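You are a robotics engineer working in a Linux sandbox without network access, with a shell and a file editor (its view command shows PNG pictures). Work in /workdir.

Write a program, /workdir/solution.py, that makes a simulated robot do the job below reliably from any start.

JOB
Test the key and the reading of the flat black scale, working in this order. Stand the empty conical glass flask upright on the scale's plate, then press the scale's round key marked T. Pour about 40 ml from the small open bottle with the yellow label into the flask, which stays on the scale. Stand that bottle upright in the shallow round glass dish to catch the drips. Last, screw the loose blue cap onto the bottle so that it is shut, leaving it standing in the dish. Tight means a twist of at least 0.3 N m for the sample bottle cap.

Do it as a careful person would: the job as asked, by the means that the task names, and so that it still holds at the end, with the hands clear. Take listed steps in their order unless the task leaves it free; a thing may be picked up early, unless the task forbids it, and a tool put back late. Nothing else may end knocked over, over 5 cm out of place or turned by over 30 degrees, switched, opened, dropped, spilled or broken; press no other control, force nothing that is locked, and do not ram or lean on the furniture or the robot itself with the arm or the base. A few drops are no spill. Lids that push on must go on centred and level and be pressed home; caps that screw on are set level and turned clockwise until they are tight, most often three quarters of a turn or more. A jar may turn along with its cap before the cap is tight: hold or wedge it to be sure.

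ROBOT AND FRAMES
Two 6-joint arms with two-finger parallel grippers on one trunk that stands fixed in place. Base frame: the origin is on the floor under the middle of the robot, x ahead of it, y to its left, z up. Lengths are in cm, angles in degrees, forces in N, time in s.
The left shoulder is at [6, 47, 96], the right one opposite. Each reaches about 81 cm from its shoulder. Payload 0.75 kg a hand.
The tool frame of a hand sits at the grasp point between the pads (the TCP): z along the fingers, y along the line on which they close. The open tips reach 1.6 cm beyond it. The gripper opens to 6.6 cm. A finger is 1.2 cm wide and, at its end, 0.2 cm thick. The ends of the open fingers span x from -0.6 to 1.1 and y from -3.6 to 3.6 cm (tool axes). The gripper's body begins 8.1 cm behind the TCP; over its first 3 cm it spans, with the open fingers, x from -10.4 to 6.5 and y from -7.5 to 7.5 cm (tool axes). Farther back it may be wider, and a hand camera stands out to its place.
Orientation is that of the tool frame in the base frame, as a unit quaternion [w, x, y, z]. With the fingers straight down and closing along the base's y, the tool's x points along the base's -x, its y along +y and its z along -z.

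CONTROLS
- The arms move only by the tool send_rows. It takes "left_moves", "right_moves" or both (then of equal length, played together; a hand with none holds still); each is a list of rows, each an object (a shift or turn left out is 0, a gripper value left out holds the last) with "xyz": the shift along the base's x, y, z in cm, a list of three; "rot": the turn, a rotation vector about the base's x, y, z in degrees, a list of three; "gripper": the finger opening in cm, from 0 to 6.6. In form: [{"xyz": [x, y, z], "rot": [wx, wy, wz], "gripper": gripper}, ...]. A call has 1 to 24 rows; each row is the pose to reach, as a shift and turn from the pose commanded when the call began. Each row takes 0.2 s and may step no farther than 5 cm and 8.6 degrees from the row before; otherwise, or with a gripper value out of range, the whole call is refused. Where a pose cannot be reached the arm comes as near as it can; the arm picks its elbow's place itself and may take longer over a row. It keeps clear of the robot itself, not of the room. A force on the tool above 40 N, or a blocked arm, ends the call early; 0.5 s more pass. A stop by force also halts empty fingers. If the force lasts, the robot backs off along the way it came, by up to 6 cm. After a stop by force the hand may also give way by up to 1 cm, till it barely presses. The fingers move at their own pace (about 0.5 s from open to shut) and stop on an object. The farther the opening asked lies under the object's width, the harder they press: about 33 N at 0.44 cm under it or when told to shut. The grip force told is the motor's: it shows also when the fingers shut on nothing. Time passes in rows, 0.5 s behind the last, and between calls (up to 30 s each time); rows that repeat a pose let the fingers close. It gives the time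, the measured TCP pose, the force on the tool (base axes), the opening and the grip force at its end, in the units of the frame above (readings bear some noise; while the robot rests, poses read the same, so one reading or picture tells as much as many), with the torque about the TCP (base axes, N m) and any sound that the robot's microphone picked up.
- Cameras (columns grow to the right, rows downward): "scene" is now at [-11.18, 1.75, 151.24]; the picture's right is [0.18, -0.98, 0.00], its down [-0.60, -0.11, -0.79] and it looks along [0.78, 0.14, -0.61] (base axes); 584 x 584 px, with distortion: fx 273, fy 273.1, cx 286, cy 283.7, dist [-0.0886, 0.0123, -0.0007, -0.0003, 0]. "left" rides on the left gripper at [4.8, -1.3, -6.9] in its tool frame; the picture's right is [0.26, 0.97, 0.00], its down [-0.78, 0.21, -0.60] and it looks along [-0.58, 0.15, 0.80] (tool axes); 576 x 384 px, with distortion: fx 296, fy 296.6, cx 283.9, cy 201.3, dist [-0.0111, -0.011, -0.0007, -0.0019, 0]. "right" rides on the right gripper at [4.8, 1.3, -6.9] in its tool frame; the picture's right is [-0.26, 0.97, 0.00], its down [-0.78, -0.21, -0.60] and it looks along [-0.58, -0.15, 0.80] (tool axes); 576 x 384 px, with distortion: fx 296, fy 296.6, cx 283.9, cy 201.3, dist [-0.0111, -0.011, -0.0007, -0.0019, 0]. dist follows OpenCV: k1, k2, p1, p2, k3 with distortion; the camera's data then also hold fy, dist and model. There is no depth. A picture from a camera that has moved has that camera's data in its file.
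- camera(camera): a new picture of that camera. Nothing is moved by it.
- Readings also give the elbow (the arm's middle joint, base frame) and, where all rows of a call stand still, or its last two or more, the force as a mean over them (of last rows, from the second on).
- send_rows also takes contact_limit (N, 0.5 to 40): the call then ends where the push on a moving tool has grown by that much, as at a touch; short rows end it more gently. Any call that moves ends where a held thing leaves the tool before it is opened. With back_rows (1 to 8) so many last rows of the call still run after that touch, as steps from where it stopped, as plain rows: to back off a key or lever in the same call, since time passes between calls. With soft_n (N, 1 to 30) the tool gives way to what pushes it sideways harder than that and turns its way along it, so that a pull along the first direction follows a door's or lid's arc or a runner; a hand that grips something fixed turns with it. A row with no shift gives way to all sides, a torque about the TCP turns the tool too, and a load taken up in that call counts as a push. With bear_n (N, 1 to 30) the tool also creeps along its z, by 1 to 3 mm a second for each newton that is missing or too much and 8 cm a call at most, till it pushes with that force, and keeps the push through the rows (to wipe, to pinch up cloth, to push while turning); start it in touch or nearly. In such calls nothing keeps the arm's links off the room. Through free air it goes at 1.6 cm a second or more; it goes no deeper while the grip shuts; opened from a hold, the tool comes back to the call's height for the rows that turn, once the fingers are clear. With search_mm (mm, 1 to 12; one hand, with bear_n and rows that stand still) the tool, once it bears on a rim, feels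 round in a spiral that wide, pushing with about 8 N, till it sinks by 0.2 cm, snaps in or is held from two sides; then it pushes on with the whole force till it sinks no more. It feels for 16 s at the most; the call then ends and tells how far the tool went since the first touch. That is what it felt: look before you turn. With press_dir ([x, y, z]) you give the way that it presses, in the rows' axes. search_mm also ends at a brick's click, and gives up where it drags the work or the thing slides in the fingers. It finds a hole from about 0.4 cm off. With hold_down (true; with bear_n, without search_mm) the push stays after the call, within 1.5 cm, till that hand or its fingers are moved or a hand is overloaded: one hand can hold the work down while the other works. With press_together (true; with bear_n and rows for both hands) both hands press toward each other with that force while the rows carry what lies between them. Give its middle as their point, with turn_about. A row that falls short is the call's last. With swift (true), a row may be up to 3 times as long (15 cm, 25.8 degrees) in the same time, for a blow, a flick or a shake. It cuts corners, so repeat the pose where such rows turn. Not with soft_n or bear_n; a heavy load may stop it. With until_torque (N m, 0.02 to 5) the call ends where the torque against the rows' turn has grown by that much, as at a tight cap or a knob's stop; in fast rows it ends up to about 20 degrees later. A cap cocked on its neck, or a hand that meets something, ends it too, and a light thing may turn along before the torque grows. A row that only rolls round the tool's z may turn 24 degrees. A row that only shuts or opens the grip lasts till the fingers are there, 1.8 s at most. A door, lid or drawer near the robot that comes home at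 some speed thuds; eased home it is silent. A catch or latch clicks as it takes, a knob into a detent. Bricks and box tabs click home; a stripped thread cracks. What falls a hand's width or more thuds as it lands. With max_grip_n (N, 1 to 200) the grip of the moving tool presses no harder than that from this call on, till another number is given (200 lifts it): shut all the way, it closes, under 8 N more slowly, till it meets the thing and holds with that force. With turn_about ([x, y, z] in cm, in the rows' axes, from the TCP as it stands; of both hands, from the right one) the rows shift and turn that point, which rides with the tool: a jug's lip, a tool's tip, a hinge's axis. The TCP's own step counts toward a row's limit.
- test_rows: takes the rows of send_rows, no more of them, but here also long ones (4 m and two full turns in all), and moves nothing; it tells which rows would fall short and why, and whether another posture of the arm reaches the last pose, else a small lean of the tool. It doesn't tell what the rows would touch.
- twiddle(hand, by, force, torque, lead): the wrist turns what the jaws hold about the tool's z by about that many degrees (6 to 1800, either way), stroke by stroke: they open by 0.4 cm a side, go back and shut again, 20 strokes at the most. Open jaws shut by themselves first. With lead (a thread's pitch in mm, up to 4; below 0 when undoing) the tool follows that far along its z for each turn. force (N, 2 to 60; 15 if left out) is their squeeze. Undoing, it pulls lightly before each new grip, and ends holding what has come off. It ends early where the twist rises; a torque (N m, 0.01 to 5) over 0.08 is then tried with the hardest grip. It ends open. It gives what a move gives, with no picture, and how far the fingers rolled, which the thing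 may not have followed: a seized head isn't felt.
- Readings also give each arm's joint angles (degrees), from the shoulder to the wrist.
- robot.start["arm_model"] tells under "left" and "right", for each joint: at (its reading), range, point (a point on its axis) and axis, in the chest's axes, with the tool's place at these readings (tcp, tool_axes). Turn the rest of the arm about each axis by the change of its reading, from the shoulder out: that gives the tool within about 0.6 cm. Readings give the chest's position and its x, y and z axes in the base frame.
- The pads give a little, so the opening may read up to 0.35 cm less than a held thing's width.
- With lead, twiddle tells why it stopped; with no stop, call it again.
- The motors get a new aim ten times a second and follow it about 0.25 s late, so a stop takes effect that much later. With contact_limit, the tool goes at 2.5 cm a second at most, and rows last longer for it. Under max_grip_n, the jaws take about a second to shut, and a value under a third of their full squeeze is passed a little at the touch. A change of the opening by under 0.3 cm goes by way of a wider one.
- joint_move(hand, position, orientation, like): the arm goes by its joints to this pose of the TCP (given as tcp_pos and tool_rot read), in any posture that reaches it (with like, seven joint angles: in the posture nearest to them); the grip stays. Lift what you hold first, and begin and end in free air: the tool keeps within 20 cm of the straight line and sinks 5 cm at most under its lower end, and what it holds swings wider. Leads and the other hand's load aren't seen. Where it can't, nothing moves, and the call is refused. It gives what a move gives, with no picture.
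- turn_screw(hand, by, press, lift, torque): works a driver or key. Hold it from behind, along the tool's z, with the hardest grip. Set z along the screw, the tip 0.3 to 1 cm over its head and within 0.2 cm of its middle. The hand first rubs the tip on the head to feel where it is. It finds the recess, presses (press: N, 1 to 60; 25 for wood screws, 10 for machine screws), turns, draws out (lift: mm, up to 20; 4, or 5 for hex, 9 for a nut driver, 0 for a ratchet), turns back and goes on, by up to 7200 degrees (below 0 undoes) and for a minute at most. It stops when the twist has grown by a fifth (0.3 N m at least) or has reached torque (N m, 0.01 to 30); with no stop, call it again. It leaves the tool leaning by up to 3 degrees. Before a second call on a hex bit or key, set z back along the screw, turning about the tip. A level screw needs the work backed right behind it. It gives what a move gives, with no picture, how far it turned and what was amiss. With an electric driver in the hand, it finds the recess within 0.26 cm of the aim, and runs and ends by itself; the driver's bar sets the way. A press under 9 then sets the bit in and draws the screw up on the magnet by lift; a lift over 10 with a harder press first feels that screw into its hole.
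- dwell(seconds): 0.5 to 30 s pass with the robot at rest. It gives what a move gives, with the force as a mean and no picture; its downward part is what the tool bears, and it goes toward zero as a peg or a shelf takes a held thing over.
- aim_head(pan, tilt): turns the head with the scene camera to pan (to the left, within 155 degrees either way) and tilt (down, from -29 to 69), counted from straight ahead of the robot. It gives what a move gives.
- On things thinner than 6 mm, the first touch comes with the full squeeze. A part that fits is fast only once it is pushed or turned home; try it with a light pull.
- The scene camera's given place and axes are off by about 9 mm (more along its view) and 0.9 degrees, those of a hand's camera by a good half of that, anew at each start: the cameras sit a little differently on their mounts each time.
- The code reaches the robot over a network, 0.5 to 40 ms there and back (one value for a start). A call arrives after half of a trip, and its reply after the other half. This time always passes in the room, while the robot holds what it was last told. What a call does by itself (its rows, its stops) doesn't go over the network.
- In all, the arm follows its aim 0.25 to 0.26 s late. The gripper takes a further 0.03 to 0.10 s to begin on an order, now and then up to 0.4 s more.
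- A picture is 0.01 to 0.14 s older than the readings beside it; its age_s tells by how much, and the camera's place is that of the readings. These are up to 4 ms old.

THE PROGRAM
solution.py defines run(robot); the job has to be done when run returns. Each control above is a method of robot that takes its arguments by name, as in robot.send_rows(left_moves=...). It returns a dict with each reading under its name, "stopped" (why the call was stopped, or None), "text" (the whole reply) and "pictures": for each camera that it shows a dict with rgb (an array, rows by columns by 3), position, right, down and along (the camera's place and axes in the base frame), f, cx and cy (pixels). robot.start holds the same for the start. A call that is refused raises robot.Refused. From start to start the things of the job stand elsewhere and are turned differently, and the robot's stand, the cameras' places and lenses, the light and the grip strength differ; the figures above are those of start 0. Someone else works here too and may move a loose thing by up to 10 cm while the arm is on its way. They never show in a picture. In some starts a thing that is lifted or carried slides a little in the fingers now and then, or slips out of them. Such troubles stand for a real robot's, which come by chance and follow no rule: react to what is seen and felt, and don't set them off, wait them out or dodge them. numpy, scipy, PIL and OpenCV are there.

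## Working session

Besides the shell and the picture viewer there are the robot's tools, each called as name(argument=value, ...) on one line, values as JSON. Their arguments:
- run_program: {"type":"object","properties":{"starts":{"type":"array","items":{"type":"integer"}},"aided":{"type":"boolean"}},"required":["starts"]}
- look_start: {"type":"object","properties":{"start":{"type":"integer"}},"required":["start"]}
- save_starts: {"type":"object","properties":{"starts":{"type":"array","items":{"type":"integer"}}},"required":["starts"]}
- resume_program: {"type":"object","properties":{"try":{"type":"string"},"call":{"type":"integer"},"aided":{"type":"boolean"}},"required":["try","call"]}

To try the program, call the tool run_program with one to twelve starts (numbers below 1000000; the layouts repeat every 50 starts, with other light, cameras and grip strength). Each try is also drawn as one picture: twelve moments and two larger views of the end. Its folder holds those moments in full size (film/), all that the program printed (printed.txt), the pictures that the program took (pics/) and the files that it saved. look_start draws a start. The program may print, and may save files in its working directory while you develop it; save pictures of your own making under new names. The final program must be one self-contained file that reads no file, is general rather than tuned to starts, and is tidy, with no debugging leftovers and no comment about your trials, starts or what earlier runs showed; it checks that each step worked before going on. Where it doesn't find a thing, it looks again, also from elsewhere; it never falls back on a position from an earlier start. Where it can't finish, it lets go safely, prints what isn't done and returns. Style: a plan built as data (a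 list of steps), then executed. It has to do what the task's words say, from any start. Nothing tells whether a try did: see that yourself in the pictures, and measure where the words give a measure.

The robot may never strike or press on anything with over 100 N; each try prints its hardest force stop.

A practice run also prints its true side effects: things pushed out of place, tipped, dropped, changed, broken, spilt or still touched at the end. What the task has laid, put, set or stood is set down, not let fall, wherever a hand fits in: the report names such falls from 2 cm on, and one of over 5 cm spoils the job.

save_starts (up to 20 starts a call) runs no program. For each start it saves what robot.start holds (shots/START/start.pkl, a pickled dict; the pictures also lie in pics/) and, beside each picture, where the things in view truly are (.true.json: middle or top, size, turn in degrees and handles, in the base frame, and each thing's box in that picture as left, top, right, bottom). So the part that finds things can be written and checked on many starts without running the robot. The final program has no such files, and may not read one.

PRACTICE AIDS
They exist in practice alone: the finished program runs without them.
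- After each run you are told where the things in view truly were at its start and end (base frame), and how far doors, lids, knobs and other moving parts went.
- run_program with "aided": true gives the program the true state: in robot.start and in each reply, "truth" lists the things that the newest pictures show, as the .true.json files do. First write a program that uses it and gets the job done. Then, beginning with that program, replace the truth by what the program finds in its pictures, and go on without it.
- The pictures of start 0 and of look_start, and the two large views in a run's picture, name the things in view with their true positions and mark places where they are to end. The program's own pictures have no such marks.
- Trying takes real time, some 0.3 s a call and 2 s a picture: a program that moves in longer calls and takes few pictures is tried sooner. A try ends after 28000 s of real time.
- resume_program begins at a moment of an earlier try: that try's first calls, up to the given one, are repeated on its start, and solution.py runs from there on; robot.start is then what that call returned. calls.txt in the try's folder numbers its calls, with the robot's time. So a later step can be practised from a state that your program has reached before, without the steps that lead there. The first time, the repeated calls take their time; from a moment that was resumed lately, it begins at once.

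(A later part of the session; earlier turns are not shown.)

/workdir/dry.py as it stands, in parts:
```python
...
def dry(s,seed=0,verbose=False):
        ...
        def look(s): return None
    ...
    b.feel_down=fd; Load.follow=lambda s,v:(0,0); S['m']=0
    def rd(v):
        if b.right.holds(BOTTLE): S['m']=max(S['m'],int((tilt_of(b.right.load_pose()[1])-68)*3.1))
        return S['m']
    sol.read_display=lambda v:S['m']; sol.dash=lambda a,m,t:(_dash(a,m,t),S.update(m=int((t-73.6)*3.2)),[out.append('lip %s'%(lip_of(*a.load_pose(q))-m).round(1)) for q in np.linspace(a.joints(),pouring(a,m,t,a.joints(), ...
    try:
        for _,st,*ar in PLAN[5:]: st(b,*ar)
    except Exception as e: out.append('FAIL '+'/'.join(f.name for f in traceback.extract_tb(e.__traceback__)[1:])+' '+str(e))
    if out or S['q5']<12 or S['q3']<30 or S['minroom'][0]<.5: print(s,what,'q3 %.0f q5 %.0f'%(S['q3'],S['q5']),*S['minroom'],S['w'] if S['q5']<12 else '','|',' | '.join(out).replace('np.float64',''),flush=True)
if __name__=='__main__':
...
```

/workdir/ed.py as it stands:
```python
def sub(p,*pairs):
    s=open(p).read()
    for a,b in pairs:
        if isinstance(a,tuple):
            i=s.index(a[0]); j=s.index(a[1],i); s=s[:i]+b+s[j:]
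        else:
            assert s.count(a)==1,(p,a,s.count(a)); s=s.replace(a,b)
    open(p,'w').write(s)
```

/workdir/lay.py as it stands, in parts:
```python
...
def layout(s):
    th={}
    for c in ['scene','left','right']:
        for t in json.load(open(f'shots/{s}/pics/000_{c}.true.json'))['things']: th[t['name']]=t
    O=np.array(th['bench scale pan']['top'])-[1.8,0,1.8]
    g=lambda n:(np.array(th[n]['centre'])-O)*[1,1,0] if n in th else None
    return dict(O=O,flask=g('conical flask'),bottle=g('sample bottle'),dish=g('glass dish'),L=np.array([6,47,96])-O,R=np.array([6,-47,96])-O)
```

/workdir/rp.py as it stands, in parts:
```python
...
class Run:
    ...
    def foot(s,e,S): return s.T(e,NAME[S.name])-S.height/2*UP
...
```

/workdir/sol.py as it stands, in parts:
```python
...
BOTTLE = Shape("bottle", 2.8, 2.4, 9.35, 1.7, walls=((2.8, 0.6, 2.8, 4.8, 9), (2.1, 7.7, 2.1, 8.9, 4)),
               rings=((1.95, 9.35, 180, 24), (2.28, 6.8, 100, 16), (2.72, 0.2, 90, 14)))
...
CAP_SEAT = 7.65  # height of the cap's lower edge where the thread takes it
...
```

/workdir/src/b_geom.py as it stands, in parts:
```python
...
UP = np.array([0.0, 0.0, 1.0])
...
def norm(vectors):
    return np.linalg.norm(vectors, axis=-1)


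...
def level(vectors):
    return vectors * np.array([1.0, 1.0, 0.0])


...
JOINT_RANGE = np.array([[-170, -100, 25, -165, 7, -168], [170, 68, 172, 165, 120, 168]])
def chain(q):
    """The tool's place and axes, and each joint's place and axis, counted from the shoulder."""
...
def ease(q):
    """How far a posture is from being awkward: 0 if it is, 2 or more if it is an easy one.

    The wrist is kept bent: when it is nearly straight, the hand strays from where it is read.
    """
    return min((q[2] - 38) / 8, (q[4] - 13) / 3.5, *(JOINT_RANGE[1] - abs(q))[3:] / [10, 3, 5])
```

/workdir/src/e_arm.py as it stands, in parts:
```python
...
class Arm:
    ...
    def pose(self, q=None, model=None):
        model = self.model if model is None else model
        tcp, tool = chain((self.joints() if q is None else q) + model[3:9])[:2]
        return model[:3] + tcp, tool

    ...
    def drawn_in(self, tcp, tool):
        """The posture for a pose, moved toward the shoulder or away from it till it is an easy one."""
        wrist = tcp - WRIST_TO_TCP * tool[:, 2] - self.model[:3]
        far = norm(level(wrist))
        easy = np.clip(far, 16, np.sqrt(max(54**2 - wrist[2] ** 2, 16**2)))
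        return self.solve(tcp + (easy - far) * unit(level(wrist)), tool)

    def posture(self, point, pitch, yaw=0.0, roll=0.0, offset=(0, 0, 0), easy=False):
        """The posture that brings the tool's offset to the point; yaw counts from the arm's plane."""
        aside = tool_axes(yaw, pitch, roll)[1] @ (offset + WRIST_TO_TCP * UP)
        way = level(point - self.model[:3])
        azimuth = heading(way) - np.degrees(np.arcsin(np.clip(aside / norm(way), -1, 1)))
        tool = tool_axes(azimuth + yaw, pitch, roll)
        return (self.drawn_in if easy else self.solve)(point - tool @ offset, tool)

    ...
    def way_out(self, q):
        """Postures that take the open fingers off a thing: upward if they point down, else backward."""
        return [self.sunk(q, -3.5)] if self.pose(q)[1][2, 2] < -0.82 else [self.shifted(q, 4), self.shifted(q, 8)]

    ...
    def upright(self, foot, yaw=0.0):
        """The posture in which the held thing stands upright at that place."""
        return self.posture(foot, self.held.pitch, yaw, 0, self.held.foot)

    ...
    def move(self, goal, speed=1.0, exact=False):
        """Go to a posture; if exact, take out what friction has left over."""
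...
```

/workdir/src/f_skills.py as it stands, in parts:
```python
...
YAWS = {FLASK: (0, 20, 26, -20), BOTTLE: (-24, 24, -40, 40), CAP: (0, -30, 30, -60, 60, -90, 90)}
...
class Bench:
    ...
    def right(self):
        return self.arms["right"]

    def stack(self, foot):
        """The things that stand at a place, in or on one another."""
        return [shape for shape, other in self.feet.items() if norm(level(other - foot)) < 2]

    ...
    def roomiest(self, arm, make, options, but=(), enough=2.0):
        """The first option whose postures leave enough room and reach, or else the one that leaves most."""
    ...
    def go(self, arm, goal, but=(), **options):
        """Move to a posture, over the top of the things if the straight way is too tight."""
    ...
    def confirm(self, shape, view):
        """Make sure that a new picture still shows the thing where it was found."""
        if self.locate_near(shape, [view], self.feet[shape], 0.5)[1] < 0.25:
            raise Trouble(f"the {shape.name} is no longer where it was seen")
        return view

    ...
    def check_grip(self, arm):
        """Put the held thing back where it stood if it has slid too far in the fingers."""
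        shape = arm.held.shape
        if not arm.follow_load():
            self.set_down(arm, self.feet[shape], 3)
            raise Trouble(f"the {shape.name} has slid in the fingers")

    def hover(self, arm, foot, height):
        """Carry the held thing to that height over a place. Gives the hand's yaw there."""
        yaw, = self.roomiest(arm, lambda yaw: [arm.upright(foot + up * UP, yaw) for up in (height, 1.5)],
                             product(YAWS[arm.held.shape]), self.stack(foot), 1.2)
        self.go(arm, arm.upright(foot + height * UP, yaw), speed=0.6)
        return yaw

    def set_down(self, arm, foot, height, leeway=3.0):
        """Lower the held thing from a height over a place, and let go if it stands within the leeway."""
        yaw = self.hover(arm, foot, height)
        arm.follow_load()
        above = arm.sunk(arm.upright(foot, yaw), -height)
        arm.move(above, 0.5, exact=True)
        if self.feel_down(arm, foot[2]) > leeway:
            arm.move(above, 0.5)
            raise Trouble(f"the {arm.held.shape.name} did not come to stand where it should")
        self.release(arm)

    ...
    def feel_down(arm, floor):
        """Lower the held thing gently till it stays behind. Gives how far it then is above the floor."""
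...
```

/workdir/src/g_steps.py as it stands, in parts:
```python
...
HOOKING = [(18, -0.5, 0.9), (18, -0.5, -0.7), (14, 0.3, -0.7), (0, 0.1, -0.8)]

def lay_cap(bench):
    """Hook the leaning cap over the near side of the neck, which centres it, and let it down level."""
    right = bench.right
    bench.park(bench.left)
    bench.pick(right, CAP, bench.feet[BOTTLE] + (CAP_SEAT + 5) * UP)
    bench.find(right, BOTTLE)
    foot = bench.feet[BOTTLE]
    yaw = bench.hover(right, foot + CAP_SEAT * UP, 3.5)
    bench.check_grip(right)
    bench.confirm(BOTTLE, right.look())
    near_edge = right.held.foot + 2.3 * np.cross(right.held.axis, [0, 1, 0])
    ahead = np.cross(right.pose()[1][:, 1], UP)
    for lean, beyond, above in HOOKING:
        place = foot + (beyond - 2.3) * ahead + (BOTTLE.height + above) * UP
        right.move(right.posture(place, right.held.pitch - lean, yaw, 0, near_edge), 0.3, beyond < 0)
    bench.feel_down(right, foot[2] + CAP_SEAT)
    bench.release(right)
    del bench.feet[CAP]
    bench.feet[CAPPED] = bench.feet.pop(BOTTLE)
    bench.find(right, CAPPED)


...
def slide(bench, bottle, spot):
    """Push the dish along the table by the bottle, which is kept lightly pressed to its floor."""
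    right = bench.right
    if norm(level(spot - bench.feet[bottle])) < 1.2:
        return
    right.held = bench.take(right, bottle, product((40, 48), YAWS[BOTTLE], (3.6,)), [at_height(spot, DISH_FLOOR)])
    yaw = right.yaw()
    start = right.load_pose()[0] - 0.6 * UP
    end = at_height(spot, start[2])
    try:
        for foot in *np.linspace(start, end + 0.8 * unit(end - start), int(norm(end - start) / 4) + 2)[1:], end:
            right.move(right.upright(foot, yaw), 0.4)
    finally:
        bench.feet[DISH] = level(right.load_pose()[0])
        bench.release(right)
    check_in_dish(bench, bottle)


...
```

```bash
cd /workdir; python3 - <<'E'
from ed import sub
sub('src/b_geom.py',("    return min((q[2] - 38) / 8, (q[4] - 13) / 3.5, *(JOINT_RANGE[1] - abs(q))[3:] / [10, 3, 5])",
"    far = norm(level(chain(q)[2][3]))\n    return min((far - 5) / 3, (q[2] - 38) / 8, (q[4] - 13) / 3.5, *(JOINT_RANGE[1] - abs(q))[3:] / [10, 3, 5])"))
sub('src/e_arm.py',("np.clip(far, 16, np.sqrt(max(54**2 - wrist[2] ** 2, 16**2)))","np.clip(far, 10, np.sqrt(max(54**2 - wrist[2] ** 2, 10**2)))"))
sub('src/f_skills.py',(("    def hover(","    def set_down("),'''    def hover(self, arm, foot, height, way_in=lambda yaw: []):
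        """Carry the held thing to that height over a place. Gives the hand's yaw there."""
        def postures(yaw):
            high, low = (arm.upright(foot + up * UP, yaw) for up in (height, 1.5))
            return high, *way_in(yaw), low, arm.way_out(low)[-1]

        yaw, = self.roomiest(arm, postures, product(YAWS[arm.held.shape]), self.stack(foot), 1.2)
        self.go(arm, arm.upright(foot + height * UP, yaw), speed=0.6)
        return yaw

'''))
sub('src/g_steps.py',(("    yaw = bench.hover(right, foot + CAP_SEAT * UP, 3.5)","    bench.feel_down(right, foot[2] + CAP_SEAT)"),'''    yaw = bench.hover(right, foot + CAP_SEAT * UP, 3.5, lambda yaw: hooking(right, foot, yaw))
    bench.check_grip(right)
    bench.confirm(BOTTLE, right.look())
    for index, q in enumerate(hooking(right, foot, yaw)):
        right.move(q, 0.3, exact=index < 2)
'''),
("def lay_cap(bench):",'''def hooking(arm, foot, yaw):
    near_edge = arm.held.foot + 2.3 * np.cross(arm.held.axis, [0, 1, 0])
    ahead = np.cross(arm.pose(arm.upright(foot + CAP_SEAT * UP, yaw))[1][:, 1], UP)
    return [arm.posture(foot + (beyond - 2.3) * ahead + (BOTTLE.height + above) * UP,
                        arm.held.pitch - lean, yaw, offset=near_edge) for lean, beyond, above in HOOKING]


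def lay_cap(bench):'''),
("product((40, 48), YAWS[BOTTLE], (3.6,))","product((40, 48, 54), YAWS[BOTTLE], (3.6,))"))
E
./build.sh devtail.py; sed -i "s/\*S\['minroom'\],S/*S['minroom'][:3],S/" dry.py;  N=TROUBLE python3 dry.py 0:40 1 | sort -n | cut -c1-230; echo; for k in 1 2 3; do MIX=1 N=TROUBLE python3 dry.py 0:40 $k | sort -n | cut -c1-230; done; echo; for k in 1 2 3 4 5 6; do MOVE=1 N=TROUBLE python3 dry.py 0:40 $k | sort -n | cut -c1-230; done
```

```text
38 [44. -5.] b[ -3.  -19.8] d[-18.1 -26.9] q3 54 q5 16 2.5 stand_bottle find  | room right [40] 0.2 | FAIL stand_bottle/set_down/hover/roomiest the right hand has no room or no reach there
24 [44. 10.] b[  3.7 -14.6] d[ -9.8 -32.4] q3 54 q5 17 0.3 tighten park  | 
38 [44. -5.] b[ -3.  -19.8] d[-18.1 -26.9] q3 54 q5 16 2.5 stand_bottle find  | room right [-40] 0.2 | FAIL stand_bottle/set_down/hover/roomiest the right hand has no room or no reach there

13  bottle [  4.  -20.9] b[  4.  -20.9] d[ -4.5 -26.2] q3 57 q5 17 1.1 tighten turn_cap  | room right [ 32. -40.   3.] 0.8
25  flask [ 3.3 41.8] b[  2.3 -19.4] d[-11.4 -18.2] q3 65 q5 37 7.3 stand_flask pick  | FAIL stand_flask/pick/take/roomiest the left hand has no room or no reach there
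25  dish [-10.4 -26.1] b[  2.3 -19.4] d[-10.4 -26.1] q3 56 q5 16 1.1 tighten turn_cap  | room right [ 32. -40.   3.] 0.8
30  dish [  1.5 -21.5] b[  4.2 -13.2] d[  1.5 -21.5] q3 52 q5 16 0.3 tighten release  | room left [12.  34.   4.8] 0.3 | room left [12.  34.   4.8] 0.3 | room left [12.  34.   4.8] 0.3
35  dish [ -3.1 -27.8] b[  6.  -24.6] d[ -3.1 -27.8] q3 58 q5 16 1.1 tighten turn_cap  | room right [32. 40.  3.] 0.8
37  bottle [  6.1 -14.1] b[  6.1 -14.1] d[-11.9 -24.6] q3 36 q5 19 1.1 tighten turn_cap  | room right [ 30. -24.   3.] 0.5
38  dish [-11.5 -24.9] b[ -3.  -19.8] d[-11.5 -24.9] q3 57 q5 17 1.1 tighten turn_cap  | room right [32. 40.  3.] 0.8
12  dish [ -6.  -32.5] b[  3.7 -29.6] d[ -6.  -32.5] q3 53 q5 17 1.1 tighten turn_cap  | room right [ 32. -40.   3.] 0.8
15  bottle [ -3.2 -19.7] b[ -3.2 -19.7] d[-11.3 -22.7] q3 53 q5 17 1.1 tighten turn_cap  | room right [ 32. -40.   3.] 0.8
30  flask [-1.9 40.2] b[  4.2 -13.2] d[ -7.9 -22.2] q3 54 q5 16 -0.2 stand_flask set_down  | 
21  bottle [ -3.  -15.3] b[ -3.  -15.3] d[-14.8 -23.5] q3 54 q5 16 1.1 tighten turn_cap  | room right [ 32. -40.   3.] 0.8
38  bottle [ -8.4 -17.6] b[ -8.4 -17.6] d[-18.1 -26.9] q3 56 q5 17 1.1 tighten turn_cap  | room right [32. 40.  3.] 0.8
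```

```bash
cd /workdir; python3 - <<'E'
from ed import sub
sub('src/b_geom.py',("(far - 5) / 3,","far / 6,"))
from lay import *
print(sorted(round(float(np.linalg.norm((l['dish']-l['R'])[:2]))) for l in map(layout,range(40))))
print(sorted((round(float(np.linalg.norm((layout(s)['dish']-layout(s)['R'])[:2]))),s) for s in range(40))[:5])
print(sorted((round(float(np.linalg.norm((layout(s)['flask']-layout(s)['L'])[:2]))),s) for s in range(40))[:5])
E
./build.sh devtail.py; for k in 1 3; do MIX=1 N=TROUBLE python3 dry.py 38,6,31 $k | sort -n | cut -c1-230; done; N=TROUBLE python3 dry.py 0:40 3 | sort -n | cut -c1-230
```

```text
[30, 31, 32, 34, 36, 36, 36, 36, 36, 38, 38, 38, 38, 39, 39, 40, 40, 40, 40, 41, 41, 42, 43, 43, 44, 44, 45, 45, 45, 46, 46, 46, 48, 49, 50, 51, 51, 52, 54, 55]
[(30, 21), (31, 3), (32, 38), (34, 24), (36, 1)]
[(39, 23), (39, 34), (39, 39), (40, 14), (40, 38)]
```

run_program(starts=[80,85,66,86,87,0,69,71,55,56,74,75], aided=true)

```text
start 80: the program ran to its end; ended at 584 s after 346 calls; force stops 0; side effects: none; picture: runs/038_start80/film.png
truly, at the start (base frame, cm): conical flask middle [44.3, 25.6, 97.2], turned 114.0 degrees; bench scale pan top [45.8, -5.0, 91.8], turned -90.0 degrees; bench scale tare button middle [35.4, -10.5, 91.9], slid to -0.0 (shut 0.0, open 0.2); sample bottle middle [48.2, -18.2, 94.7], turned 100.0 degrees; glass dish middle [36.1, -27.2, 90.7], turned -168.0 degrees; hood light switch middle [45.9, 40.0, 130.0], turned to 14.0 degrees (shut -14.0, open 14.0); fan switch middle [45.9, 40.0, 137.0], turned to 14.0 degrees (shut -14.0, open 14.0); memory module middle [62.9, -47.8, 91.9], turned -116.0 degrees; memory module middle [63.8, -50.9, 93.3], turned -116.0 degrees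; memory module middle [63.5, -49.0, 91.9], turned -116.0 degrees; memory module middle [64.9, -51.3, 92.0], turned -116.0 degrees; white vent plug middle [70.0, -50.0, 101.4], turned -90.0 degrees; slotted board rack middle [64.4, -49.7, 91.5], turned -116.0 degrees; white vent plug middle [70.8, -55.2, 103.4], turned -90.0 degrees; memory module middle [66.9, -49.7, 91.9], turned -116.0 degrees; sample bottle cap middle [27.5, -10.0, 91.2], turned -90.0 degrees
truly, at the end (base frame, cm): conical flask middle [45.9, -5.0, 99.0], turned 82.0 degrees; bench scale pan top [45.8, -5.0, 91.8], turned -90.0 degrees; bench scale tare button middle [35.4, -10.5, 91.9], slid to -0.0 (shut 0.0, open 0.2); sample bottle middle [36.4, -27.9, 95.1], turned 115.0 degrees; glass dish middle [36.4, -27.2, 90.7], turned -167.0 degrees; sample bottle cap middle [36.4, -27.9, 98.9], turned -109.0 degrees; hood light switch middle [45.9, 40.0, 130.0], turned to 14.0 degrees (shut -14.0, open 14.0); fan switch middle [45.9, 40.0, 137.0], turned to 14.0 degrees (shut -14.0, open 14.0); waste bottle cap middle [66.5, 16.5, 106.4], turned -90.0 degrees; memory module middle [62.9, -47.8, 91.9], turned -116.0 degrees; bench scale middle [44.0, -5.0, 90.9], turned -90.0 degrees; memory module middle [63.5, -49.0, 91.9], turned -116.0 degrees; memory module middle [63.8, -50.9, 93.3], turned -116.0 degrees; waste bottle middle [66.5, 16.5, 98.6], turned -90.0 degrees; memory module middle [61.2, -19.5, 90.5], turned -85.0 degrees; wash bottle middle [67.6, 27.5, 100.5], turned -30.0 degrees
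truly, parts that move: bench scale tare button slides from 0 (shut) to 2 (open) mm: -0 at the start, -0 to 2 on the way, -0 at the end; hood light switch turns from -14 (shut) to 14 (open) degrees: 14 at the start, 14 to 14 on the way, 14 at the end; fan switch turns from -14 (shut) to 14 (open) degrees: 14 at the start, 14 to 14 on the way, 14 at the end; stirrer speed dial turns from 0 (shut) to 270 (open) degrees: 0 at the start, 0 to 0 on the way, 0 at the end
Could not stand the flask on the scale: the flask is no longer where it was seen.
The scale shows 40 g.
The cap is tight after 356 degrees; the wrist reads 0.63 N m.
The flask stands on the scale, which shows 40 g.
The job is done.

start 85: the program ran to its end; ended at 573 s after 334 calls; force stops 0; side effects: none; picture: runs/038_start85/film.png
truly, at the start (base frame, cm): conical flask middle [42.4, 9.6, 97.2], turned 36.0 degrees; bench scale pan top [50.8, -10.0, 91.8], turned -90.0 degrees; bench scale tare button middle [40.4, -15.5, 91.9], slid to -0.0 (shut 0.0, open 0.2); sample bottle middle [55.0, -34.6, 94.7], turned 61.0 degrees; glass dish middle [41.9, -35.9, 90.7], turned -95.0 degrees; hood light switch middle [50.9, 35.0, 130.0], turned to 14.0 degrees (shut -14.0, open 14.0); fan switch middle [50.9, 35.0, 137.0], turned to 14.0 degrees (shut -14.0, open 14.0); sample bottle cap middle [32.5, -15.0, 91.2], turned -90.0 degrees
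truly, at the end (base frame, cm): conical flask middle [50.7, -10.6, 99.0], turned 32.0 degrees; bench scale pan top [50.8, -10.0, 91.8], turned -90.0 degrees; bench scale tare button middle [40.4, -15.5, 91.9], slid to -0.0 (shut 0.0, open 0.2); sample bottle middle [42.7, -36.5, 95.1], turned 25.0 degrees; glass dish middle [43.1, -35.9, 90.7], turned -95.0 degrees; sample bottle cap middle [42.7, -36.5, 99.0], turned -116.0 degrees; hood light switch middle [50.9, 35.0, 130.0], turned to 14.0 degrees (shut -14.0, open 14.0); fan switch middle [50.9, 35.0, 137.0], turned to 14.0 degrees (shut -14.0, open 14.0); waste bottle cap middle [71.5, 11.5, 106.4], turned -90.0 degrees; memory module middle [67.9, -52.8, 91.9], turned -116.0 degrees; bench scale middle [49.0, -10.0, 90.9], turned -90.0 degrees; memory module middle [68.5, -54.0, 91.9], turned -116.0 degrees; waste bottle middle [71.5, 11.5, 98.6], turned -90.0 degrees; memory module middle [68.8, -55.9, 93.3], turned -116.0 degrees; wash bottle middle [72.6, 22.5, 100.5], turned -30.0 degrees; memory module middle [66.2, -24.5, 90.5], turned -85.0 degrees
truly, parts that move: bench scale tare button slides from 0 (shut) to 2 (open) mm: -0 at the start, -0 to 0.8 on the way, -0 at the end; hood light switch turns from -14 (shut) to 14 (open) degrees: 14 at the start, 14 to 14 on the way, 14 at the end; fan switch turns from -14 (shut) to 14 (open) degrees: 14 at the start, 14 to 14 on the way, 14 at the end; stirrer speed dial turns from 0 (shut) to 270 (open) degrees: 0 at the start, 0 to 0 on the way, 0 at the end; right waste cupboard door turns from 0 (shut) to 108 (open) degrees: 0 at the start, 0 to 0 on the way, 0 at the end
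The scale shows 39 g.
The cap is tight after 355 degrees; the wrist reads 0.55 N m.
The flask stands on the scale, which shows 39 g.
The job is done.

start 66: the program ran to its end; ended at 579 s after 335 calls; force stops 0; side effects: none; picture: runs/038_start66/film.png
truly, at the start (base frame, cm): conical flask middle [57.5, 25.0, 97.2], turned -73.0 degrees; bench scale pan top [55.8, -5.0, 91.8], turned -90.0 degrees; bench scale tare button middle [45.4, -10.5, 91.9], slid to -0.0 (shut 0.0, open 0.2); sample bottle middle [55.7, -33.4, 94.7], turned 84.0 degrees; glass dish middle [46.6, -28.4, 90.7], turned -83.0 degrees; hood light switch middle [55.9, 40.0, 130.0], turned to 14.0 degrees (shut -14.0, open 14.0); fan switch middle [55.9, 40.0, 137.0], turned to 14.0 degrees (shut -14.0, open 14.0); sample bottle cap middle [37.5, -10.0, 91.2], turned -90.0 degrees
truly, at the end (base frame, cm): conical flask middle [55.4, -4.9, 99.0], turned -95.0 degrees; bench scale pan top [55.8, -5.0, 91.8], turned -90.0 degrees; bench scale tare button middle [45.4, -10.5, 91.9], slid to -0.0 (shut 0.0, open 0.2); sample bottle middle [46.7, -28.5, 95.1], turned 49.0 degrees; glass dish middle [47.2, -28.5, 90.7], turned -84.0 degrees; sample bottle cap middle [46.7, -28.5, 98.9], turned -119.0 degrees; hood light switch middle [55.9, 40.0, 130.0], turned to 14.0 degrees (shut -14.0, open 14.0); fan switch middle [55.9, 40.0, 137.0], turned to 14.0 degrees (shut -14.0, open 14.0); waste bottle cap middle [76.5, 16.5, 106.4], turned -90.0 degrees; memory module middle [72.9, -47.8, 91.9], turned -116.0 degrees; bench scale middle [54.0, -5.0, 90.9], turned -90.0 degrees; memory module middle [73.5, -49.0, 91.9], turned -116.0 degrees; memory module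 middle [73.8, -50.9, 93.3], turned -116.0 degrees; waste bottle middle [76.5, 16.5, 98.6], turned -90.0 degrees; memory module middle [71.2, -19.5, 90.5], turned -85.0 degrees; wash bottle middle [77.6, 27.5, 100.5], turned -30.0 degrees
truly, parts that move: bench scale tare button slides from 0 (shut) to 2 (open) mm: -0 at the start, -0 to 0.8 on the way, -0 at the end; hood light switch turns from -14 (shut) to 14 (open) degrees: 14 at the start, 14 to 14 on the way, 14 at the end; fan switch turns from -14 (shut) to 14 (open) degrees: 14 at the start, 14 to 14 on the way, 14 at the end; stirrer speed dial turns from 0 (shut) to 270 (open) degrees: 0 at the start, 0 to 0 on the way, 0 at the end; right waste cupboard door turns from 0 (shut) to 108 (open) degrees: 0 at the start, 0 to 0 on the way, 0 at the end
The scale shows 40 g.
The cap is tight after 377 degrees; the wrist reads 0.56 N m.
The flask stands on the scale, which shows 40 g.
The job is done.

start 86: the program ran to its end; ended at 544 s after 324 calls; force stops 0; side effects: none; picture: runs/038_start86/film.png
truly, at the start (base frame, cm): conical flask middle [55.2, 21.5, 97.2], turned -111.0 degrees; bench scale pan top [55.8, 5.0, 91.8], turned -90.0 degrees; sample bottle middle [60.8, -17.0, 94.7], turned -8.0 degrees; glass dish middle [45.5, -15.1, 90.7], turned 159.0 degrees; hood light switch middle [55.9, 50.0, 130.0], turned to 14.0 degrees (shut -14.0, open 14.0); fan switch middle [55.9, 50.0, 137.0], turned to 14.0 degrees (shut -14.0, open 14.0)
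truly, at the end (base frame, cm): conical flask middle [53.6, 2.3, 99.0], turned -127.0 degrees; bench scale pan top [55.8, 5.0, 91.8], turned -90.0 degrees; bench scale tare button middle [45.4, -0.5, 91.9], slid to -0.0 (shut 0.0, open 0.2); sample bottle middle [45.3, -16.0, 95.1], turned -34.0 degrees; glass dish middle [45.1, -15.8, 90.7], turned 160.0 degrees; sample bottle cap middle [45.3, -16.0, 98.9], turned -103.0 degrees; hood light switch middle [55.9, 50.0, 130.0], turned to 14.0 degrees (shut -14.0, open 14.0); fan switch middle [55.9, 50.0, 137.0], turned to 14.0 degrees (shut -14.0, open 14.0); waste bottle cap middle [76.5, 26.5, 106.4], turned -90.0 degrees; memory module middle [72.9, -37.8, 91.9], turned -116.0 degrees; bench scale middle [54.0, 5.0, 90.9], turned -90.0 degrees; memory module middle [73.5, -39.0, 91.9], turned -116.0 degrees; memory module middle [73.8, -40.9, 93.3], turned -116.0 degrees; waste bottle middle [76.5, 26.5, 98.6], turned -90.0 degrees; memory module middle [71.2, -9.5, 90.5], turned -85.0 degrees; wash bottle middle [77.6, 37.5, 100.5], turned -30.0 degrees
truly, parts that move: hood light switch turns from -14 (shut) to 14 (open) degrees: 14 at the start, 14 to 14 on the way, 14 at the end; fan switch turns from -14 (shut) to 14 (open) degrees: 14 at the start, 14 to 14 on the way, 14 at the end; bench scale tare button slides from 0 (shut) to 2 (open) mm: -0 at the start, -0 to 1.1 on the way, -0 at the end; stirrer speed dial turns from 0 (shut) to 270 (open) degrees: 0 at the start, 0 to 0 on the way, 0 at the end; stirrer switch turns from -14 (shut) to 14 (open) degrees: -14 at the start, -14 to -14 on the way, -14 at the end; right waste cupboard door turns from 0 (shut) to 108 (open) degrees: 0 at the start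, 0 to 0 on the way, 0 at the end
The scale shows 40 g.
The cap is tight after 357 degrees; the wrist reads 0.59 N m.
The flask stands on the scale, which shows 40 g.
The job is done.

start 87: the program ran to its end; ended at 634 s after 371 calls; force stops 0; side effects: none; picture: runs/038_start87/film.png
truly, at the start (base frame, cm): conical flask middle [62.3, 24.2, 97.2], turned -123.0 degrees; bench scale pan top [65.8, 5.0, 91.8], turned -90.0 degrees; sample bottle middle [67.9, -17.8, 94.7], turned -14.0 degrees; glass dish middle [52.1, -19.6, 90.7], turned -24.0 degrees; hood light switch middle [65.9, 50.0, 130.0], turned to 14.0 degrees (shut -14.0, open 14.0); fan switch middle [65.9, 50.0, 137.0], turned to 14.0 degrees (shut -14.0, open 14.0)
truly, at the end (base frame, cm): conical flask middle [63.3, 2.2, 99.0], turned -137.0 degrees; bench scale pan top [65.8, 5.0, 91.8], turned -90.0 degrees; bench scale tare button middle [55.4, -0.5, 91.9], slid to -0.0 (shut 0.0, open 0.2); sample bottle middle [52.4, -19.8, 95.1], turned -44.0 degrees; glass dish middle [52.3, -19.5, 90.7], turned -21.0 degrees; sample bottle cap middle [52.4, -19.8, 98.9], turned -100.0 degrees; hood light switch middle [65.9, 50.0, 130.0], turned to 14.0 degrees (shut -14.0, open 14.0); fan switch middle [65.9, 50.0, 137.0], turned to 14.0 degrees (shut -14.0, open 14.0); waste bottle cap middle [86.5, 26.5, 106.4], turned -90.0 degrees; memory module middle [82.9, -37.8, 91.9], turned -116.0 degrees; bench scale middle [64.0, 5.0, 90.9], turned -90.0 degrees; memory module middle [83.5, -39.0, 91.9], turned -116.0 degrees; waste bottle middle [86.5, 26.5, 98.6], turned -90.0 degrees; memory module middle [83.8, -40.9, 93.3], turned -116.0 degrees; wash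 bottle middle [87.6, 37.5, 100.5], turned -30.0 degrees; slotted board rack middle [84.4, -39.7, 91.5], turned -116.0 degrees
truly, parts that move: hood light switch turns from -14 (shut) to 14 (open) degrees: 14 at the start, 14 to 14 on the way, 14 at the end; fan switch turns from -14 (shut) to 14 (open) degrees: 14 at the start, 14 to 14 on the way, 14 at the end; bench scale tare button slides from 0 (shut) to 2 (open) mm: -0 at the start, -0 to 2 on the way, -0 at the end; stirrer speed dial turns from 0 (shut) to 270 (open) degrees: 0 at the start, 0 to 0 on the way, 0 at the end; right waste cupboard door turns from 0 (shut) to 108 (open) degrees: 0 at the start, 0 to 0 on the way, 0 at the end
The scale shows 40 g.
The cap is tight after 372 degrees; the wrist reads 0.58 N m.
The flask stands on the scale, which shows 40 g.
The job is done.

start 0: the program ran to its end; ended at 511 s after 295 calls; force stops 0; side effects: none; picture: runs/038_start0/film.png
truly, at the start (base frame, cm): conical flask middle [46.0, 25.6, 97.2], turned 119.0 degrees; bench scale pan top [55.8, 5.0, 91.8], turned -90.0 degrees; sample bottle middle [49.7, -22.8, 94.7], turned 91.0 degrees; glass dish middle [38.6, -15.2, 90.7], turned -75.0 degrees; hood light switch middle [55.9, 50.0, 130.0], turned to 14.0 degrees (shut -14.0, open 14.0); fan switch middle [55.9, 50.0, 137.0], turned to 14.0 degrees (shut -14.0, open 14.0)
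truly, at the end (base frame, cm): conical flask middle [52.9, 2.6, 99.0], turned 93.0 degrees; bench scale pan top [55.8, 5.0, 91.8], turned -90.0 degrees; bench scale tare button middle [45.4, -0.5, 91.9], slid to -0.0 (shut 0.0, open 0.2); sample bottle middle [39.1, -15.1, 95.1], turned 107.0 degrees; glass dish middle [38.7, -15.2, 90.7], turned -75.0 degrees; sample bottle cap middle [39.1, -15.1, 98.9], turned -172.0 degrees; hood light switch middle [55.9, 50.0, 130.0], turned to 14.0 degrees (shut -14.0, open 14.0); fan switch middle [55.9, 50.0, 137.0], turned to 14.0 degrees (shut -14.0, open 14.0); waste bottle cap middle [76.5, 26.5, 106.4], turned -90.0 degrees; memory module middle [72.9, -37.8, 91.9], turned -116.0 degrees; bench scale middle [54.0, 5.0, 90.9], turned -90.0 degrees; memory module middle [73.5, -39.0, 91.9], turned -116.0 degrees; waste bottle middle [76.5, 26.5, 98.6], turned -90.0 degrees; memory module middle [73.8, -40.9, 93.3], turned -116.0 degrees; wash bottle middle [77.6, 37.5, 100.5], turned -30.0 degrees; memory module middle [71.2, -9.5, 90.5], turned -85.0 degrees
truly, parts that move: hood light switch turns from -14 (shut) to 14 (open) degrees: 14 at the start, 14 to 14 on the way, 14 at the end; fan switch turns from -14 (shut) to 14 (open) degrees: 14 at the start, 14 to 14 on the way, 14 at the end; bench scale tare button slides from 0 (shut) to 2 (open) mm: -0 at the start, -0 to 1.4 on the way, -0 at the end; right waste cupboard door turns from 0 (shut) to 108 (open) degrees: 0 at the start, 0 to 0 on the way, 0 at the end; stirrer speed dial turns from 0 (shut) to 270 (open) degrees: 0 at the start, 0 to 0 on the way, 0 at the end
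The scale shows 41 g.
The cap is tight after 432 degrees; the wrist reads 0.57 N m.
The flask stands on the scale, which shows 41 g.
The job is done.

start 69: the program ran to its end; ended at 581 s after 344 calls; force stops 0; side effects: none; picture: runs/038_start69/film.png
truly, at the start (base frame, cm): conical flask middle [48.5, 25.0, 97.2], turned 143.0 degrees; bench scale pan top [55.8, -5.0, 91.8], turned -90.0 degrees; bench scale tare button middle [45.4, -10.5, 91.9], slid to -0.0 (shut 0.0, open 0.2); sample bottle middle [58.8, -20.1, 94.7], turned -162.0 degrees; glass dish middle [45.5, -34.8, 90.7], turned -78.0 degrees; hood light switch middle [55.9, 40.0, 130.0], turned to 14.0 degrees (shut -14.0, open 14.0); fan switch middle [55.9, 40.0, 137.0], turned to 14.0 degrees (shut -14.0, open 14.0); sample bottle cap middle [37.5, -10.0, 91.2], turned -90.0 degrees
truly, at the end (base frame, cm): conical flask middle [55.8, -5.0, 99.0], turned 127.0 degrees; bench scale pan top [55.8, -5.0, 91.8], turned -90.0 degrees; bench scale tare button middle [45.4, -10.5, 91.9], slid to -0.0 (shut 0.0, open 0.2); sample bottle middle [45.7, -35.2, 95.1], turned -172.0 degrees; glass dish middle [46.2, -34.9, 90.7], turned -80.0 degrees; sample bottle cap middle [45.7, -35.2, 98.9], turned -115.0 degrees; hood light switch middle [55.9, 40.0, 130.0], turned to 14.0 degrees (shut -14.0, open 14.0); fan switch middle [55.9, 40.0, 137.0], turned to 14.0 degrees (shut -14.0, open 14.0); waste bottle cap middle [76.5, 16.5, 106.4], turned -90.0 degrees; memory module middle [72.9, -47.8, 91.9], turned -116.0 degrees; bench scale middle [54.0, -5.0, 90.9], turned -90.0 degrees; memory module middle [73.5, -49.0, 91.9], turned -116.0 degrees; waste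 bottle middle [76.5, 16.5, 98.6], turned -90.0 degrees; memory module middle [73.8, -50.9, 93.3], turned -116.0 degrees; memory module middle [71.2, -19.5, 90.5], turned -85.0 degrees; wash bottle middle [77.6, 27.5, 100.5], turned -30.0 degrees
truly, parts that move: bench scale tare button slides from 0 (shut) to 2 (open) mm: -0 at the start, -0 to 2 on the way, -0 at the end; hood light switch turns from -14 (shut) to 14 (open) degrees: 14 at the start, 14 to 14 on the way, 14 at the end; fan switch turns from -14 (shut) to 14 (open) degrees: 14 at the start, 14 to 14 on the way, 14 at the end; stirrer speed dial turns from 0 (shut) to 270 (open) degrees: 0 at the start, 0 to 0 on the way, 0 at the end; right waste cupboard door turns from 0 (shut) to 108 (open) degrees: 0 at the start, 0 to 0 on the way, 0 at the end
The scale shows 40 g.
The cap is tight after 356 degrees; the wrist reads 0.55 N m.
The flask stands on the scale, which shows 40 g.
The job is done.

start 71: the program ran to its end; ended at 544 s after 324 calls; force stops 0; side effects: none; picture: runs/038_start71/film.png
truly, at the start (base frame, cm): conical flask middle [38.7, 22.3, 97.2], turned 77.0 degrees; bench scale pan top [45.8, -5.0, 91.8], turned -90.0 degrees; bench scale tare button middle [35.4, -10.5, 91.9], slid to -0.0 (shut 0.0, open 0.2); sample bottle middle [50.7, -20.2, 94.7], turned 154.0 degrees; glass dish middle [29.2, -28.5, 90.7], turned 159.0 degrees; hood light switch middle [45.9, 40.0, 130.0], turned to 14.0 degrees (shut -14.0, open 14.0); fan switch middle [45.9, 40.0, 137.0], turned to 14.0 degrees (shut -14.0, open 14.0); memory module middle [62.9, -47.8, 91.9], turned -116.0 degrees; memory module middle [63.8, -50.9, 93.3], turned -116.0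 degrees; memory module middle [63.5, -49.0, 91.9], turned -116.0 degrees; memory module middle [64.9, -51.3, 92.0], turned -116.0 degrees; white vent plug middle [70.0, -50.0, 101.4], turned -90.0 degrees; slotted board rack middle [64.4, -49.7, 91.5], turned -116.0 degrees; white vent plug middle [70.8, -55.2, 103.4], turned -90.0 degrees; memory module middle [66.9, -49.7, 91.9], turned -116.0 degrees; sample bottle cap middle [27.5, -10.0, 91.2], turned -90.0 degrees
truly, at the end (base frame, cm): conical flask middle [45.8, -5.1, 99.0], turned 61.0 degrees; bench scale pan top [45.8, -5.0, 91.8], turned -90.0 degrees; bench scale tare button middle [35.4, -10.5, 91.9], slid to -0.0 (shut 0.0, open 0.2); sample bottle middle [29.5, -28.5, 95.1], turned 153.0 degrees; glass dish middle [29.3, -28.2, 90.7], turned 160.0 degrees; sample bottle cap middle [29.5, -28.5, 98.9], turned -103.0 degrees; hood light switch middle [45.9, 40.0, 130.0], turned to 14.0 degrees (shut -14.0, open 14.0); fan switch middle [45.9, 40.0, 137.0], turned to 14.0 degrees (shut -14.0, open 14.0); waste bottle cap middle [66.5, 16.5, 106.4], turned -90.0 degrees; memory module middle [62.9, -47.8, 91.9], turned -116.0 degrees; bench scale middle [44.0, -5.0, 90.9], turned -90.0 degrees; memory module middle [63.5, -49.0, 91.9], turned -116.0 degrees; memory module middle [63.8, -50.9, 93.3], turned -116.0 degrees; waste bottle middle [66.5, 16.5, 98.6], turned -90.0 degrees; memory module middle [61.2, -19.5, 90.5], turned -85.0 degrees; wash bottle middle [67.6, 27.5, 100.5], turned -30.0 degrees
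truly, parts that move: bench scale tare button slides from 0 (shut) to 2 (open) mm: -0 at the start, -0 to 2 on the way, -0 at the end; hood light switch turns from -14 (shut) to 14 (open) degrees: 14 at the start, 14 to 14 on the way, 14 at the end; fan switch turns from -14 (shut) to 14 (open) degrees: 14 at the start, 14 to 14 on the way, 14 at the end; stirrer speed dial turns from 0 (shut) to 270 (open) degrees: 0 at the start, 0 to 0 on the way, 0 at the end; right waste cupboard door turns from 0 (shut) to 108 (open) degrees: 0 at the start, 0 to 0 on the way, 0 at the end
The scale shows 41 g.
The cap is tight after 353 degrees; the wrist reads 0.58 N m.
The flask stands on the scale, which shows 41 g.
The job is done.

start 55: the program ran to its end; ended at 568 s after 341 calls; force stops 0; side effects: none; picture: runs/038_start55/film.png
truly, at the start (base frame, cm): conical flask middle [52.0, 32.4, 97.2], turned -61.0 degrees; bench scale pan top [50.8, 10.0, 91.8], turned -90.0 degrees; bench scale tare button middle [40.4, 4.5, 91.9], slid to -0.0 (shut 0.0, open 0.2); sample bottle middle [55.5, -13.0, 94.7], turned 28.0 degrees; glass dish middle [40.7, -7.9, 90.7], turned 141.0 degrees; hood light switch middle [50.9, 55.0, 130.0], turned to 14.0 degrees (shut -14.0, open 14.0); fan switch middle [50.9, 55.0, 137.0], turned to 14.0 degrees (shut -14.0, open 14.0)
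truly, at the end (base frame, cm): conical flask middle [48.7, 7.0, 99.0], turned -87.0 degrees; bench scale pan top [50.8, 10.0, 91.8], turned -90.0 degrees; bench scale tare button middle [40.4, 4.5, 91.9], slid to -0.0 (shut 0.0, open 0.2); sample bottle middle [41.1, -7.7, 95.1], turned 34.0 degrees; glass dish middle [41.4, -8.1, 90.7], turned 144.0 degrees; sample bottle cap middle [41.1, -7.7, 98.9], turned -107.0 degrees; hood light switch middle [50.9, 55.0, 130.0], turned to 14.0 degrees (shut -14.0, open 14.0); fan switch middle [50.9, 55.0, 137.0], turned to 14.0 degrees (shut -14.0, open 14.0); waste bottle cap middle [71.5, 31.5, 106.4], turned -90.0 degrees; memory module middle [67.9, -32.8, 91.9], turned -116.0 degrees; bench scale middle [49.0, 10.0, 90.9], turned -90.0 degrees; memory module middle [68.5, -34.0, 91.9], turned -116.0 degrees; memory module middle [68.8, -35.9, 93.3], turned -116.0 degrees; waste bottle middle [71.5, 31.5, 98.6], turned -90.0 degrees; memory module middle [66.2, -4.5, 90.5], turned -85.0 degrees; wash bottle middle [72.6, 42.5, 100.5], turned -30.0 degrees
truly, parts that move: bench scale tare button slides from 0 (shut) to 2 (open) mm: -0 at the start, -0 to 1.1 on the way, -0 at the end; hood light switch turns from -14 (shut) to 14 (open) degrees: 14 at the start, 14 to 14 on the way, 14 at the end; fan switch turns from -14 (shut) to 14 (open) degrees: 14 at the start, 14 to 14 on the way, 14 at the end; stirrer switch turns from -14 (shut) to 14 (open) degrees: -14 at the start, -14 to -14 on the way, -14 at the end; stirrer speed dial turns from 0 (shut) to 270 (open) degrees: 0 at the start, 0 to 0 on the way, 0 at the end; right waste cupboard door turns from 0 (shut) to 108 (open) degrees: 0 at the start, 0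 to 0 on the way, 0 at the end
The scale shows 40 g.
The cap is tight after 364 degrees; the wrist reads 0.64 N m.
The flask stands on the scale, which shows 40 g.
The job is done.

start 56: the program ran to its end; ended at 656 s after 386 calls; force stops 0; side effects: sample bottle tipped; picture: runs/038_start56/film.png
truly, at the start (base frame, cm): conical flask middle [47.4, 30.9, 97.2], turned 6.0 degrees; bench scale pan top [50.8, 10.0, 91.8], turned -90.0 degrees; bench scale tare button middle [40.4, 4.5, 91.9], slid to -0.0 (shut 0.0, open 0.2); sample bottle middle [48.7, -10.9, 94.7], turned -84.0 degrees; glass dish middle [36.3, -21.3, 90.7], turned -72.0 degrees; hood light switch middle [50.9, 55.0, 130.0], turned to 14.0 degrees (shut -14.0, open 14.0); fan switch middle [50.9, 55.0, 137.0], turned to 14.0 degrees (shut -14.0, open 14.0)
truly, at the end (base frame, cm): conical flask middle [48.7, 7.0, 99.0], turned -15.0 degrees; bench scale tare button middle [40.4, 4.5, 91.9], slid to -0.0 (shut 0.0, open 0.2); sample bottle middle [35.3, -18.6, 94.2], turned -115.0 degrees; glass dish middle [36.2, -21.3, 90.7], turned -72.0 degrees; sample bottle cap middle [33.1, -15.6, 95.2], turned -136.0 degrees; hood light switch middle [50.9, 55.0, 130.0], turned to 14.0 degrees (shut -14.0, open 14.0); fan switch middle [50.9, 55.0, 137.0], turned to 14.0 degrees (shut -14.0, open 14.0); waste bottle cap middle [71.5, 31.5, 106.4], turned -90.0 degrees; memory module middle [67.9, -32.8, 91.9], turned -116.0 degrees; bench scale middle [49.0, 10.0, 90.9], turned -90.0 degrees; waste bottle middle [71.5, 31.5, 98.6], turned -90.0 degrees; memory module middle [68.5, -34.0, 91.9], turned -116.0 degrees; memory module middle [68.8, -35.9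, 93.3], turned -116.0 degrees; wash bottle middle [72.6, 42.5, 100.5], turned -30.0 degrees; memory module middle [66.2, -4.5, 90.5], turned -85.0 degrees; slotted board rack middle [69.4, -34.7, 91.5], turned -116.0 degrees
truly, parts that move: bench scale tare button slides from 0 (shut) to 2 (open) mm: -0 at the start, -0 to 1.6 on the way, -0 at the end; hood light switch turns from -14 (shut) to 14 (open) degrees: 14 at the start, 14 to 14 on the way, 14 at the end; fan switch turns from -14 (shut) to 14 (open) degrees: 14 at the start, 14 to 14 on the way, 14 at the end; stirrer speed dial turns from 0 (shut) to 270 (open) degrees: 0 at the start, 0 to 0 on the way, 0 at the end; stirrer switch turns from -14 (shut) to 14 (open) degrees: -14 at the start, -14 to -14 on the way, -14 at the end; right waste cupboard door turns from 0 (shut) to 108 (open) degrees: 0 at the start, 0 to 0 on the way, 0 at the end
The scale shows 40 g.
Could not screw the cap tight: the cap does not run down its thread.
Could not screw the cap tight: the capped bottle is not to be seen.
Could not screw the cap tight: the capped bottle is not to be seen.
Could not screw the cap tight: the capped bottle is not to be seen.
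Could not screw the cap tight: the capped bottle is not to be seen.
Could not screw the cap tight: the capped bottle is not to be seen.
Not done: screw the cap tight; push the dish back to its place; look the work over; move the hands clear.

start 74: the program ran to its end; ended at 572 s after 340 calls; force stops 0; side effects: none; picture: runs/038_start74/film.png
truly, at the start (base frame, cm): conical flask middle [38.4, 22.6, 97.2], turned 56.0 degrees; bench scale pan top [45.8, 5.0, 91.8], turned -90.0 degrees; bench scale tare button middle [35.4, -0.5, 91.9], slid to -0.0 (shut 0.0, open 0.2); sample bottle middle [47.7, -9.6, 94.7], turned -71.0 degrees; glass dish middle [34.2, -27.4, 90.7], turned 105.0 degrees; hood light switch middle [45.9, 50.0, 130.0], turned to 14.0 degrees (shut -14.0, open 14.0); fan switch middle [45.9, 50.0, 137.0], turned to 14.0 degrees (shut -14.0, open 14.0); memory module middle [63.8, -40.9, 93.3], turned -116.0 degrees; memory module middle [62.9, -37.8, 91.9], turned -116.0 degrees; memory module middle [63.5, -39.0, 91.9], turned -116.0 degrees; flow cell middle [66.8, -52.8, 94.3], turned -112.0 degrees; memory module middle [64.9, -41.3, 92.0], turned -116.0 degrees; white vent plug middle [70.8, -45.2, 103.4], turned -90.0 degrees; waste bottle cap middle [66.5, 26.5, 106.4], turned -90.0 degrees; white vent plug middle [70.0, -40.0, 101.4], turned -90.0 degrees; slotted board rack middle [64.4, -39.7, 91.5], turned -116.0 degrees
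truly, at the end (base frame, cm): conical flask middle [45.9, 4.9, 99.0], turned 46.0 degrees; bench scale pan top [45.8, 5.0, 91.8], turned -90.0 degrees; bench scale tare button middle [35.4, -0.5, 91.9], slid to -0.0 (shut 0.0, open 0.2); sample bottle middle [34.8, -27.6, 95.1], turned -76.0 degrees; glass dish middle [34.6, -27.2, 90.7], turned 105.0 degrees; sample bottle cap middle [34.8, -27.6, 98.9], turned -114.0 degrees; hood light switch middle [45.9, 50.0, 130.0], turned to 14.0 degrees (shut -14.0, open 14.0); fan switch middle [45.9, 50.0, 137.0], turned to 14.0 degrees (shut -14.0, open 14.0); waste bottle cap middle [66.5, 26.5, 106.4], turned -90.0 degrees; memory module middle [62.9, -37.8, 91.9], turned -116.0 degrees; bench scale middle [44.0, 5.0, 90.9], turned -90.0 degrees; memory module middle [63.5, -39.0, 91.9], turned -116.0 degrees; memory module middle [63.8, -40.9, 93.3], turned -116.0 degrees; waste bottle middle [66.5, 26.5, 98.6], turned -90.0 degrees; memory module middle [61.2, -9.5, 90.5], turned -85.0 degrees; wash bottle middle [67.6, 37.5, 100.5], turned -30.0 degrees
truly, parts that move: bench scale tare button slides from 0 (shut) to 2 (open) mm: -0 at the start, -0 to 1.4 on the way, -0 at the end; hood light switch turns from -14 (shut) to 14 (open) degrees: 14 at the start, 14 to 14 on the way, 14 at the end; fan switch turns from -14 (shut) to 14 (open) degrees: 14 at the start, 14 to 14 on the way, 14 at the end
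The scale shows 40 g.
The cap is tight after 356 degrees; the wrist reads 0.57 N m.
The flask stands on the scale, which shows 40 g.
The job is done.

start 75: the program ran to its end; ended at 522 s after 298 calls; force stops 0; side effects: none; picture: runs/038_start75/film.png
truly, at the start (base frame, cm): conical flask middle [45.2, 27.8, 97.2], turned 66.0 degrees; bench scale pan top [45.8, -5.0, 91.8], turned -90.0 degrees; bench scale tare button middle [35.4, -10.5, 91.9], slid to -0.0 (shut 0.0, open 0.2); sample bottle middle [46.3, -24.4, 94.7], turned -9.0 degrees; glass dish middle [32.6, -23.2, 90.7], turned 18.0 degrees; hood light switch middle [45.9, 40.0, 130.0], turned to 14.0 degrees (shut -14.0, open 14.0); fan switch middle [45.9, 40.0, 137.0], turned to 14.0 degrees (shut -14.0, open 14.0); memory module middle [62.9, -47.8, 91.9], turned -116.0 degrees; memory module middle [63.8, -50.9, 93.3], turned -116.0 degrees; memory module middle [63.5, -49.0, 91.9], turned -116.0 degrees; memory module middle [64.9, -51.3, 92.0], turned -116.0 degrees; white vent plug middle [70.0, -50.0, 101.4], turned -90.0 degrees; slotted board rack middle [64.4, -49.7, 91.5], turned -116.0 degrees; white vent plug middle [70.8, -55.2, 103.4], turned -90.0 degrees; memory module middle [66.9, -49.7, 91.9], turned -116.0 degrees; sample bottle cap middle [27.5, -10.0, 91.2], turned -90.0 degrees
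truly, at the end (base frame, cm): conical flask middle [45.7, -5.1, 99.0], turned 23.0 degrees; bench scale pan top [45.8, -5.0, 91.8], turned -90.0 degrees; bench scale tare button middle [35.4, -10.5, 91.9], slid to -0.0 (shut 0.0, open 0.2); sample bottle middle [33.3, -23.0, 95.1], turned -25.0 degrees; glass dish middle [32.9, -23.1, 90.7], turned 19.0 degrees; sample bottle cap middle [33.3, -23.0, 98.9], turned 175.0 degrees; hood light switch middle [45.9, 40.0, 130.0], turned to 14.0 degrees (shut -14.0, open 14.0); fan switch middle [45.9, 40.0, 137.0], turned to 14.0 degrees (shut -14.0, open 14.0); waste bottle cap middle [66.5, 16.5, 106.4], turned -90.0 degrees; memory module middle [62.9, -47.8, 91.9], turned -116.0 degrees; bench scale middle [44.0, -5.0, 90.9], turned -90.0 degrees; memory module middle [63.5, -49.0, 91.9], turned -116.0 degrees; waste bottle middle [66.5, 16.5, 98.6], turned -90.0 degrees; memory module middle [63.8, -50.9, 93.3], turned -116.0 degrees; wash bottle middle [67.6, 27.5, 100.5], turned -30.0 degrees; memory module middle [61.2, -19.5, 90.5], turned -85.0 degrees
truly, parts that move: bench scale tare button slides from 0 (shut) to 2 (open) mm: -0 at the start, -0 to 2 on the way, -0 at the end; hood light switch turns from -14 (shut) to 14 (open) degrees: 14 at the start, 14 to 14 on the way, 14 at the end; fan switch turns from -14 (shut) to 14 (open) degrees: 14 at the start, 14 to 14 on the way, 14 at the end; stirrer switch turns from -14 (shut) to 14 (open) degrees: -14 at the start, -14 to -14 on the way, -14 at the end; stirrer speed dial turns from 0 (shut) to 270 (open) degrees: 0 at the start, 0 to 0 on the way, 0 at the end
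The scale shows 38 g.
The cap is tight after 436 degrees; the wrist reads 0.55 N m.
The flask stands on the scale, which shows 38 g.
The job is done.
```

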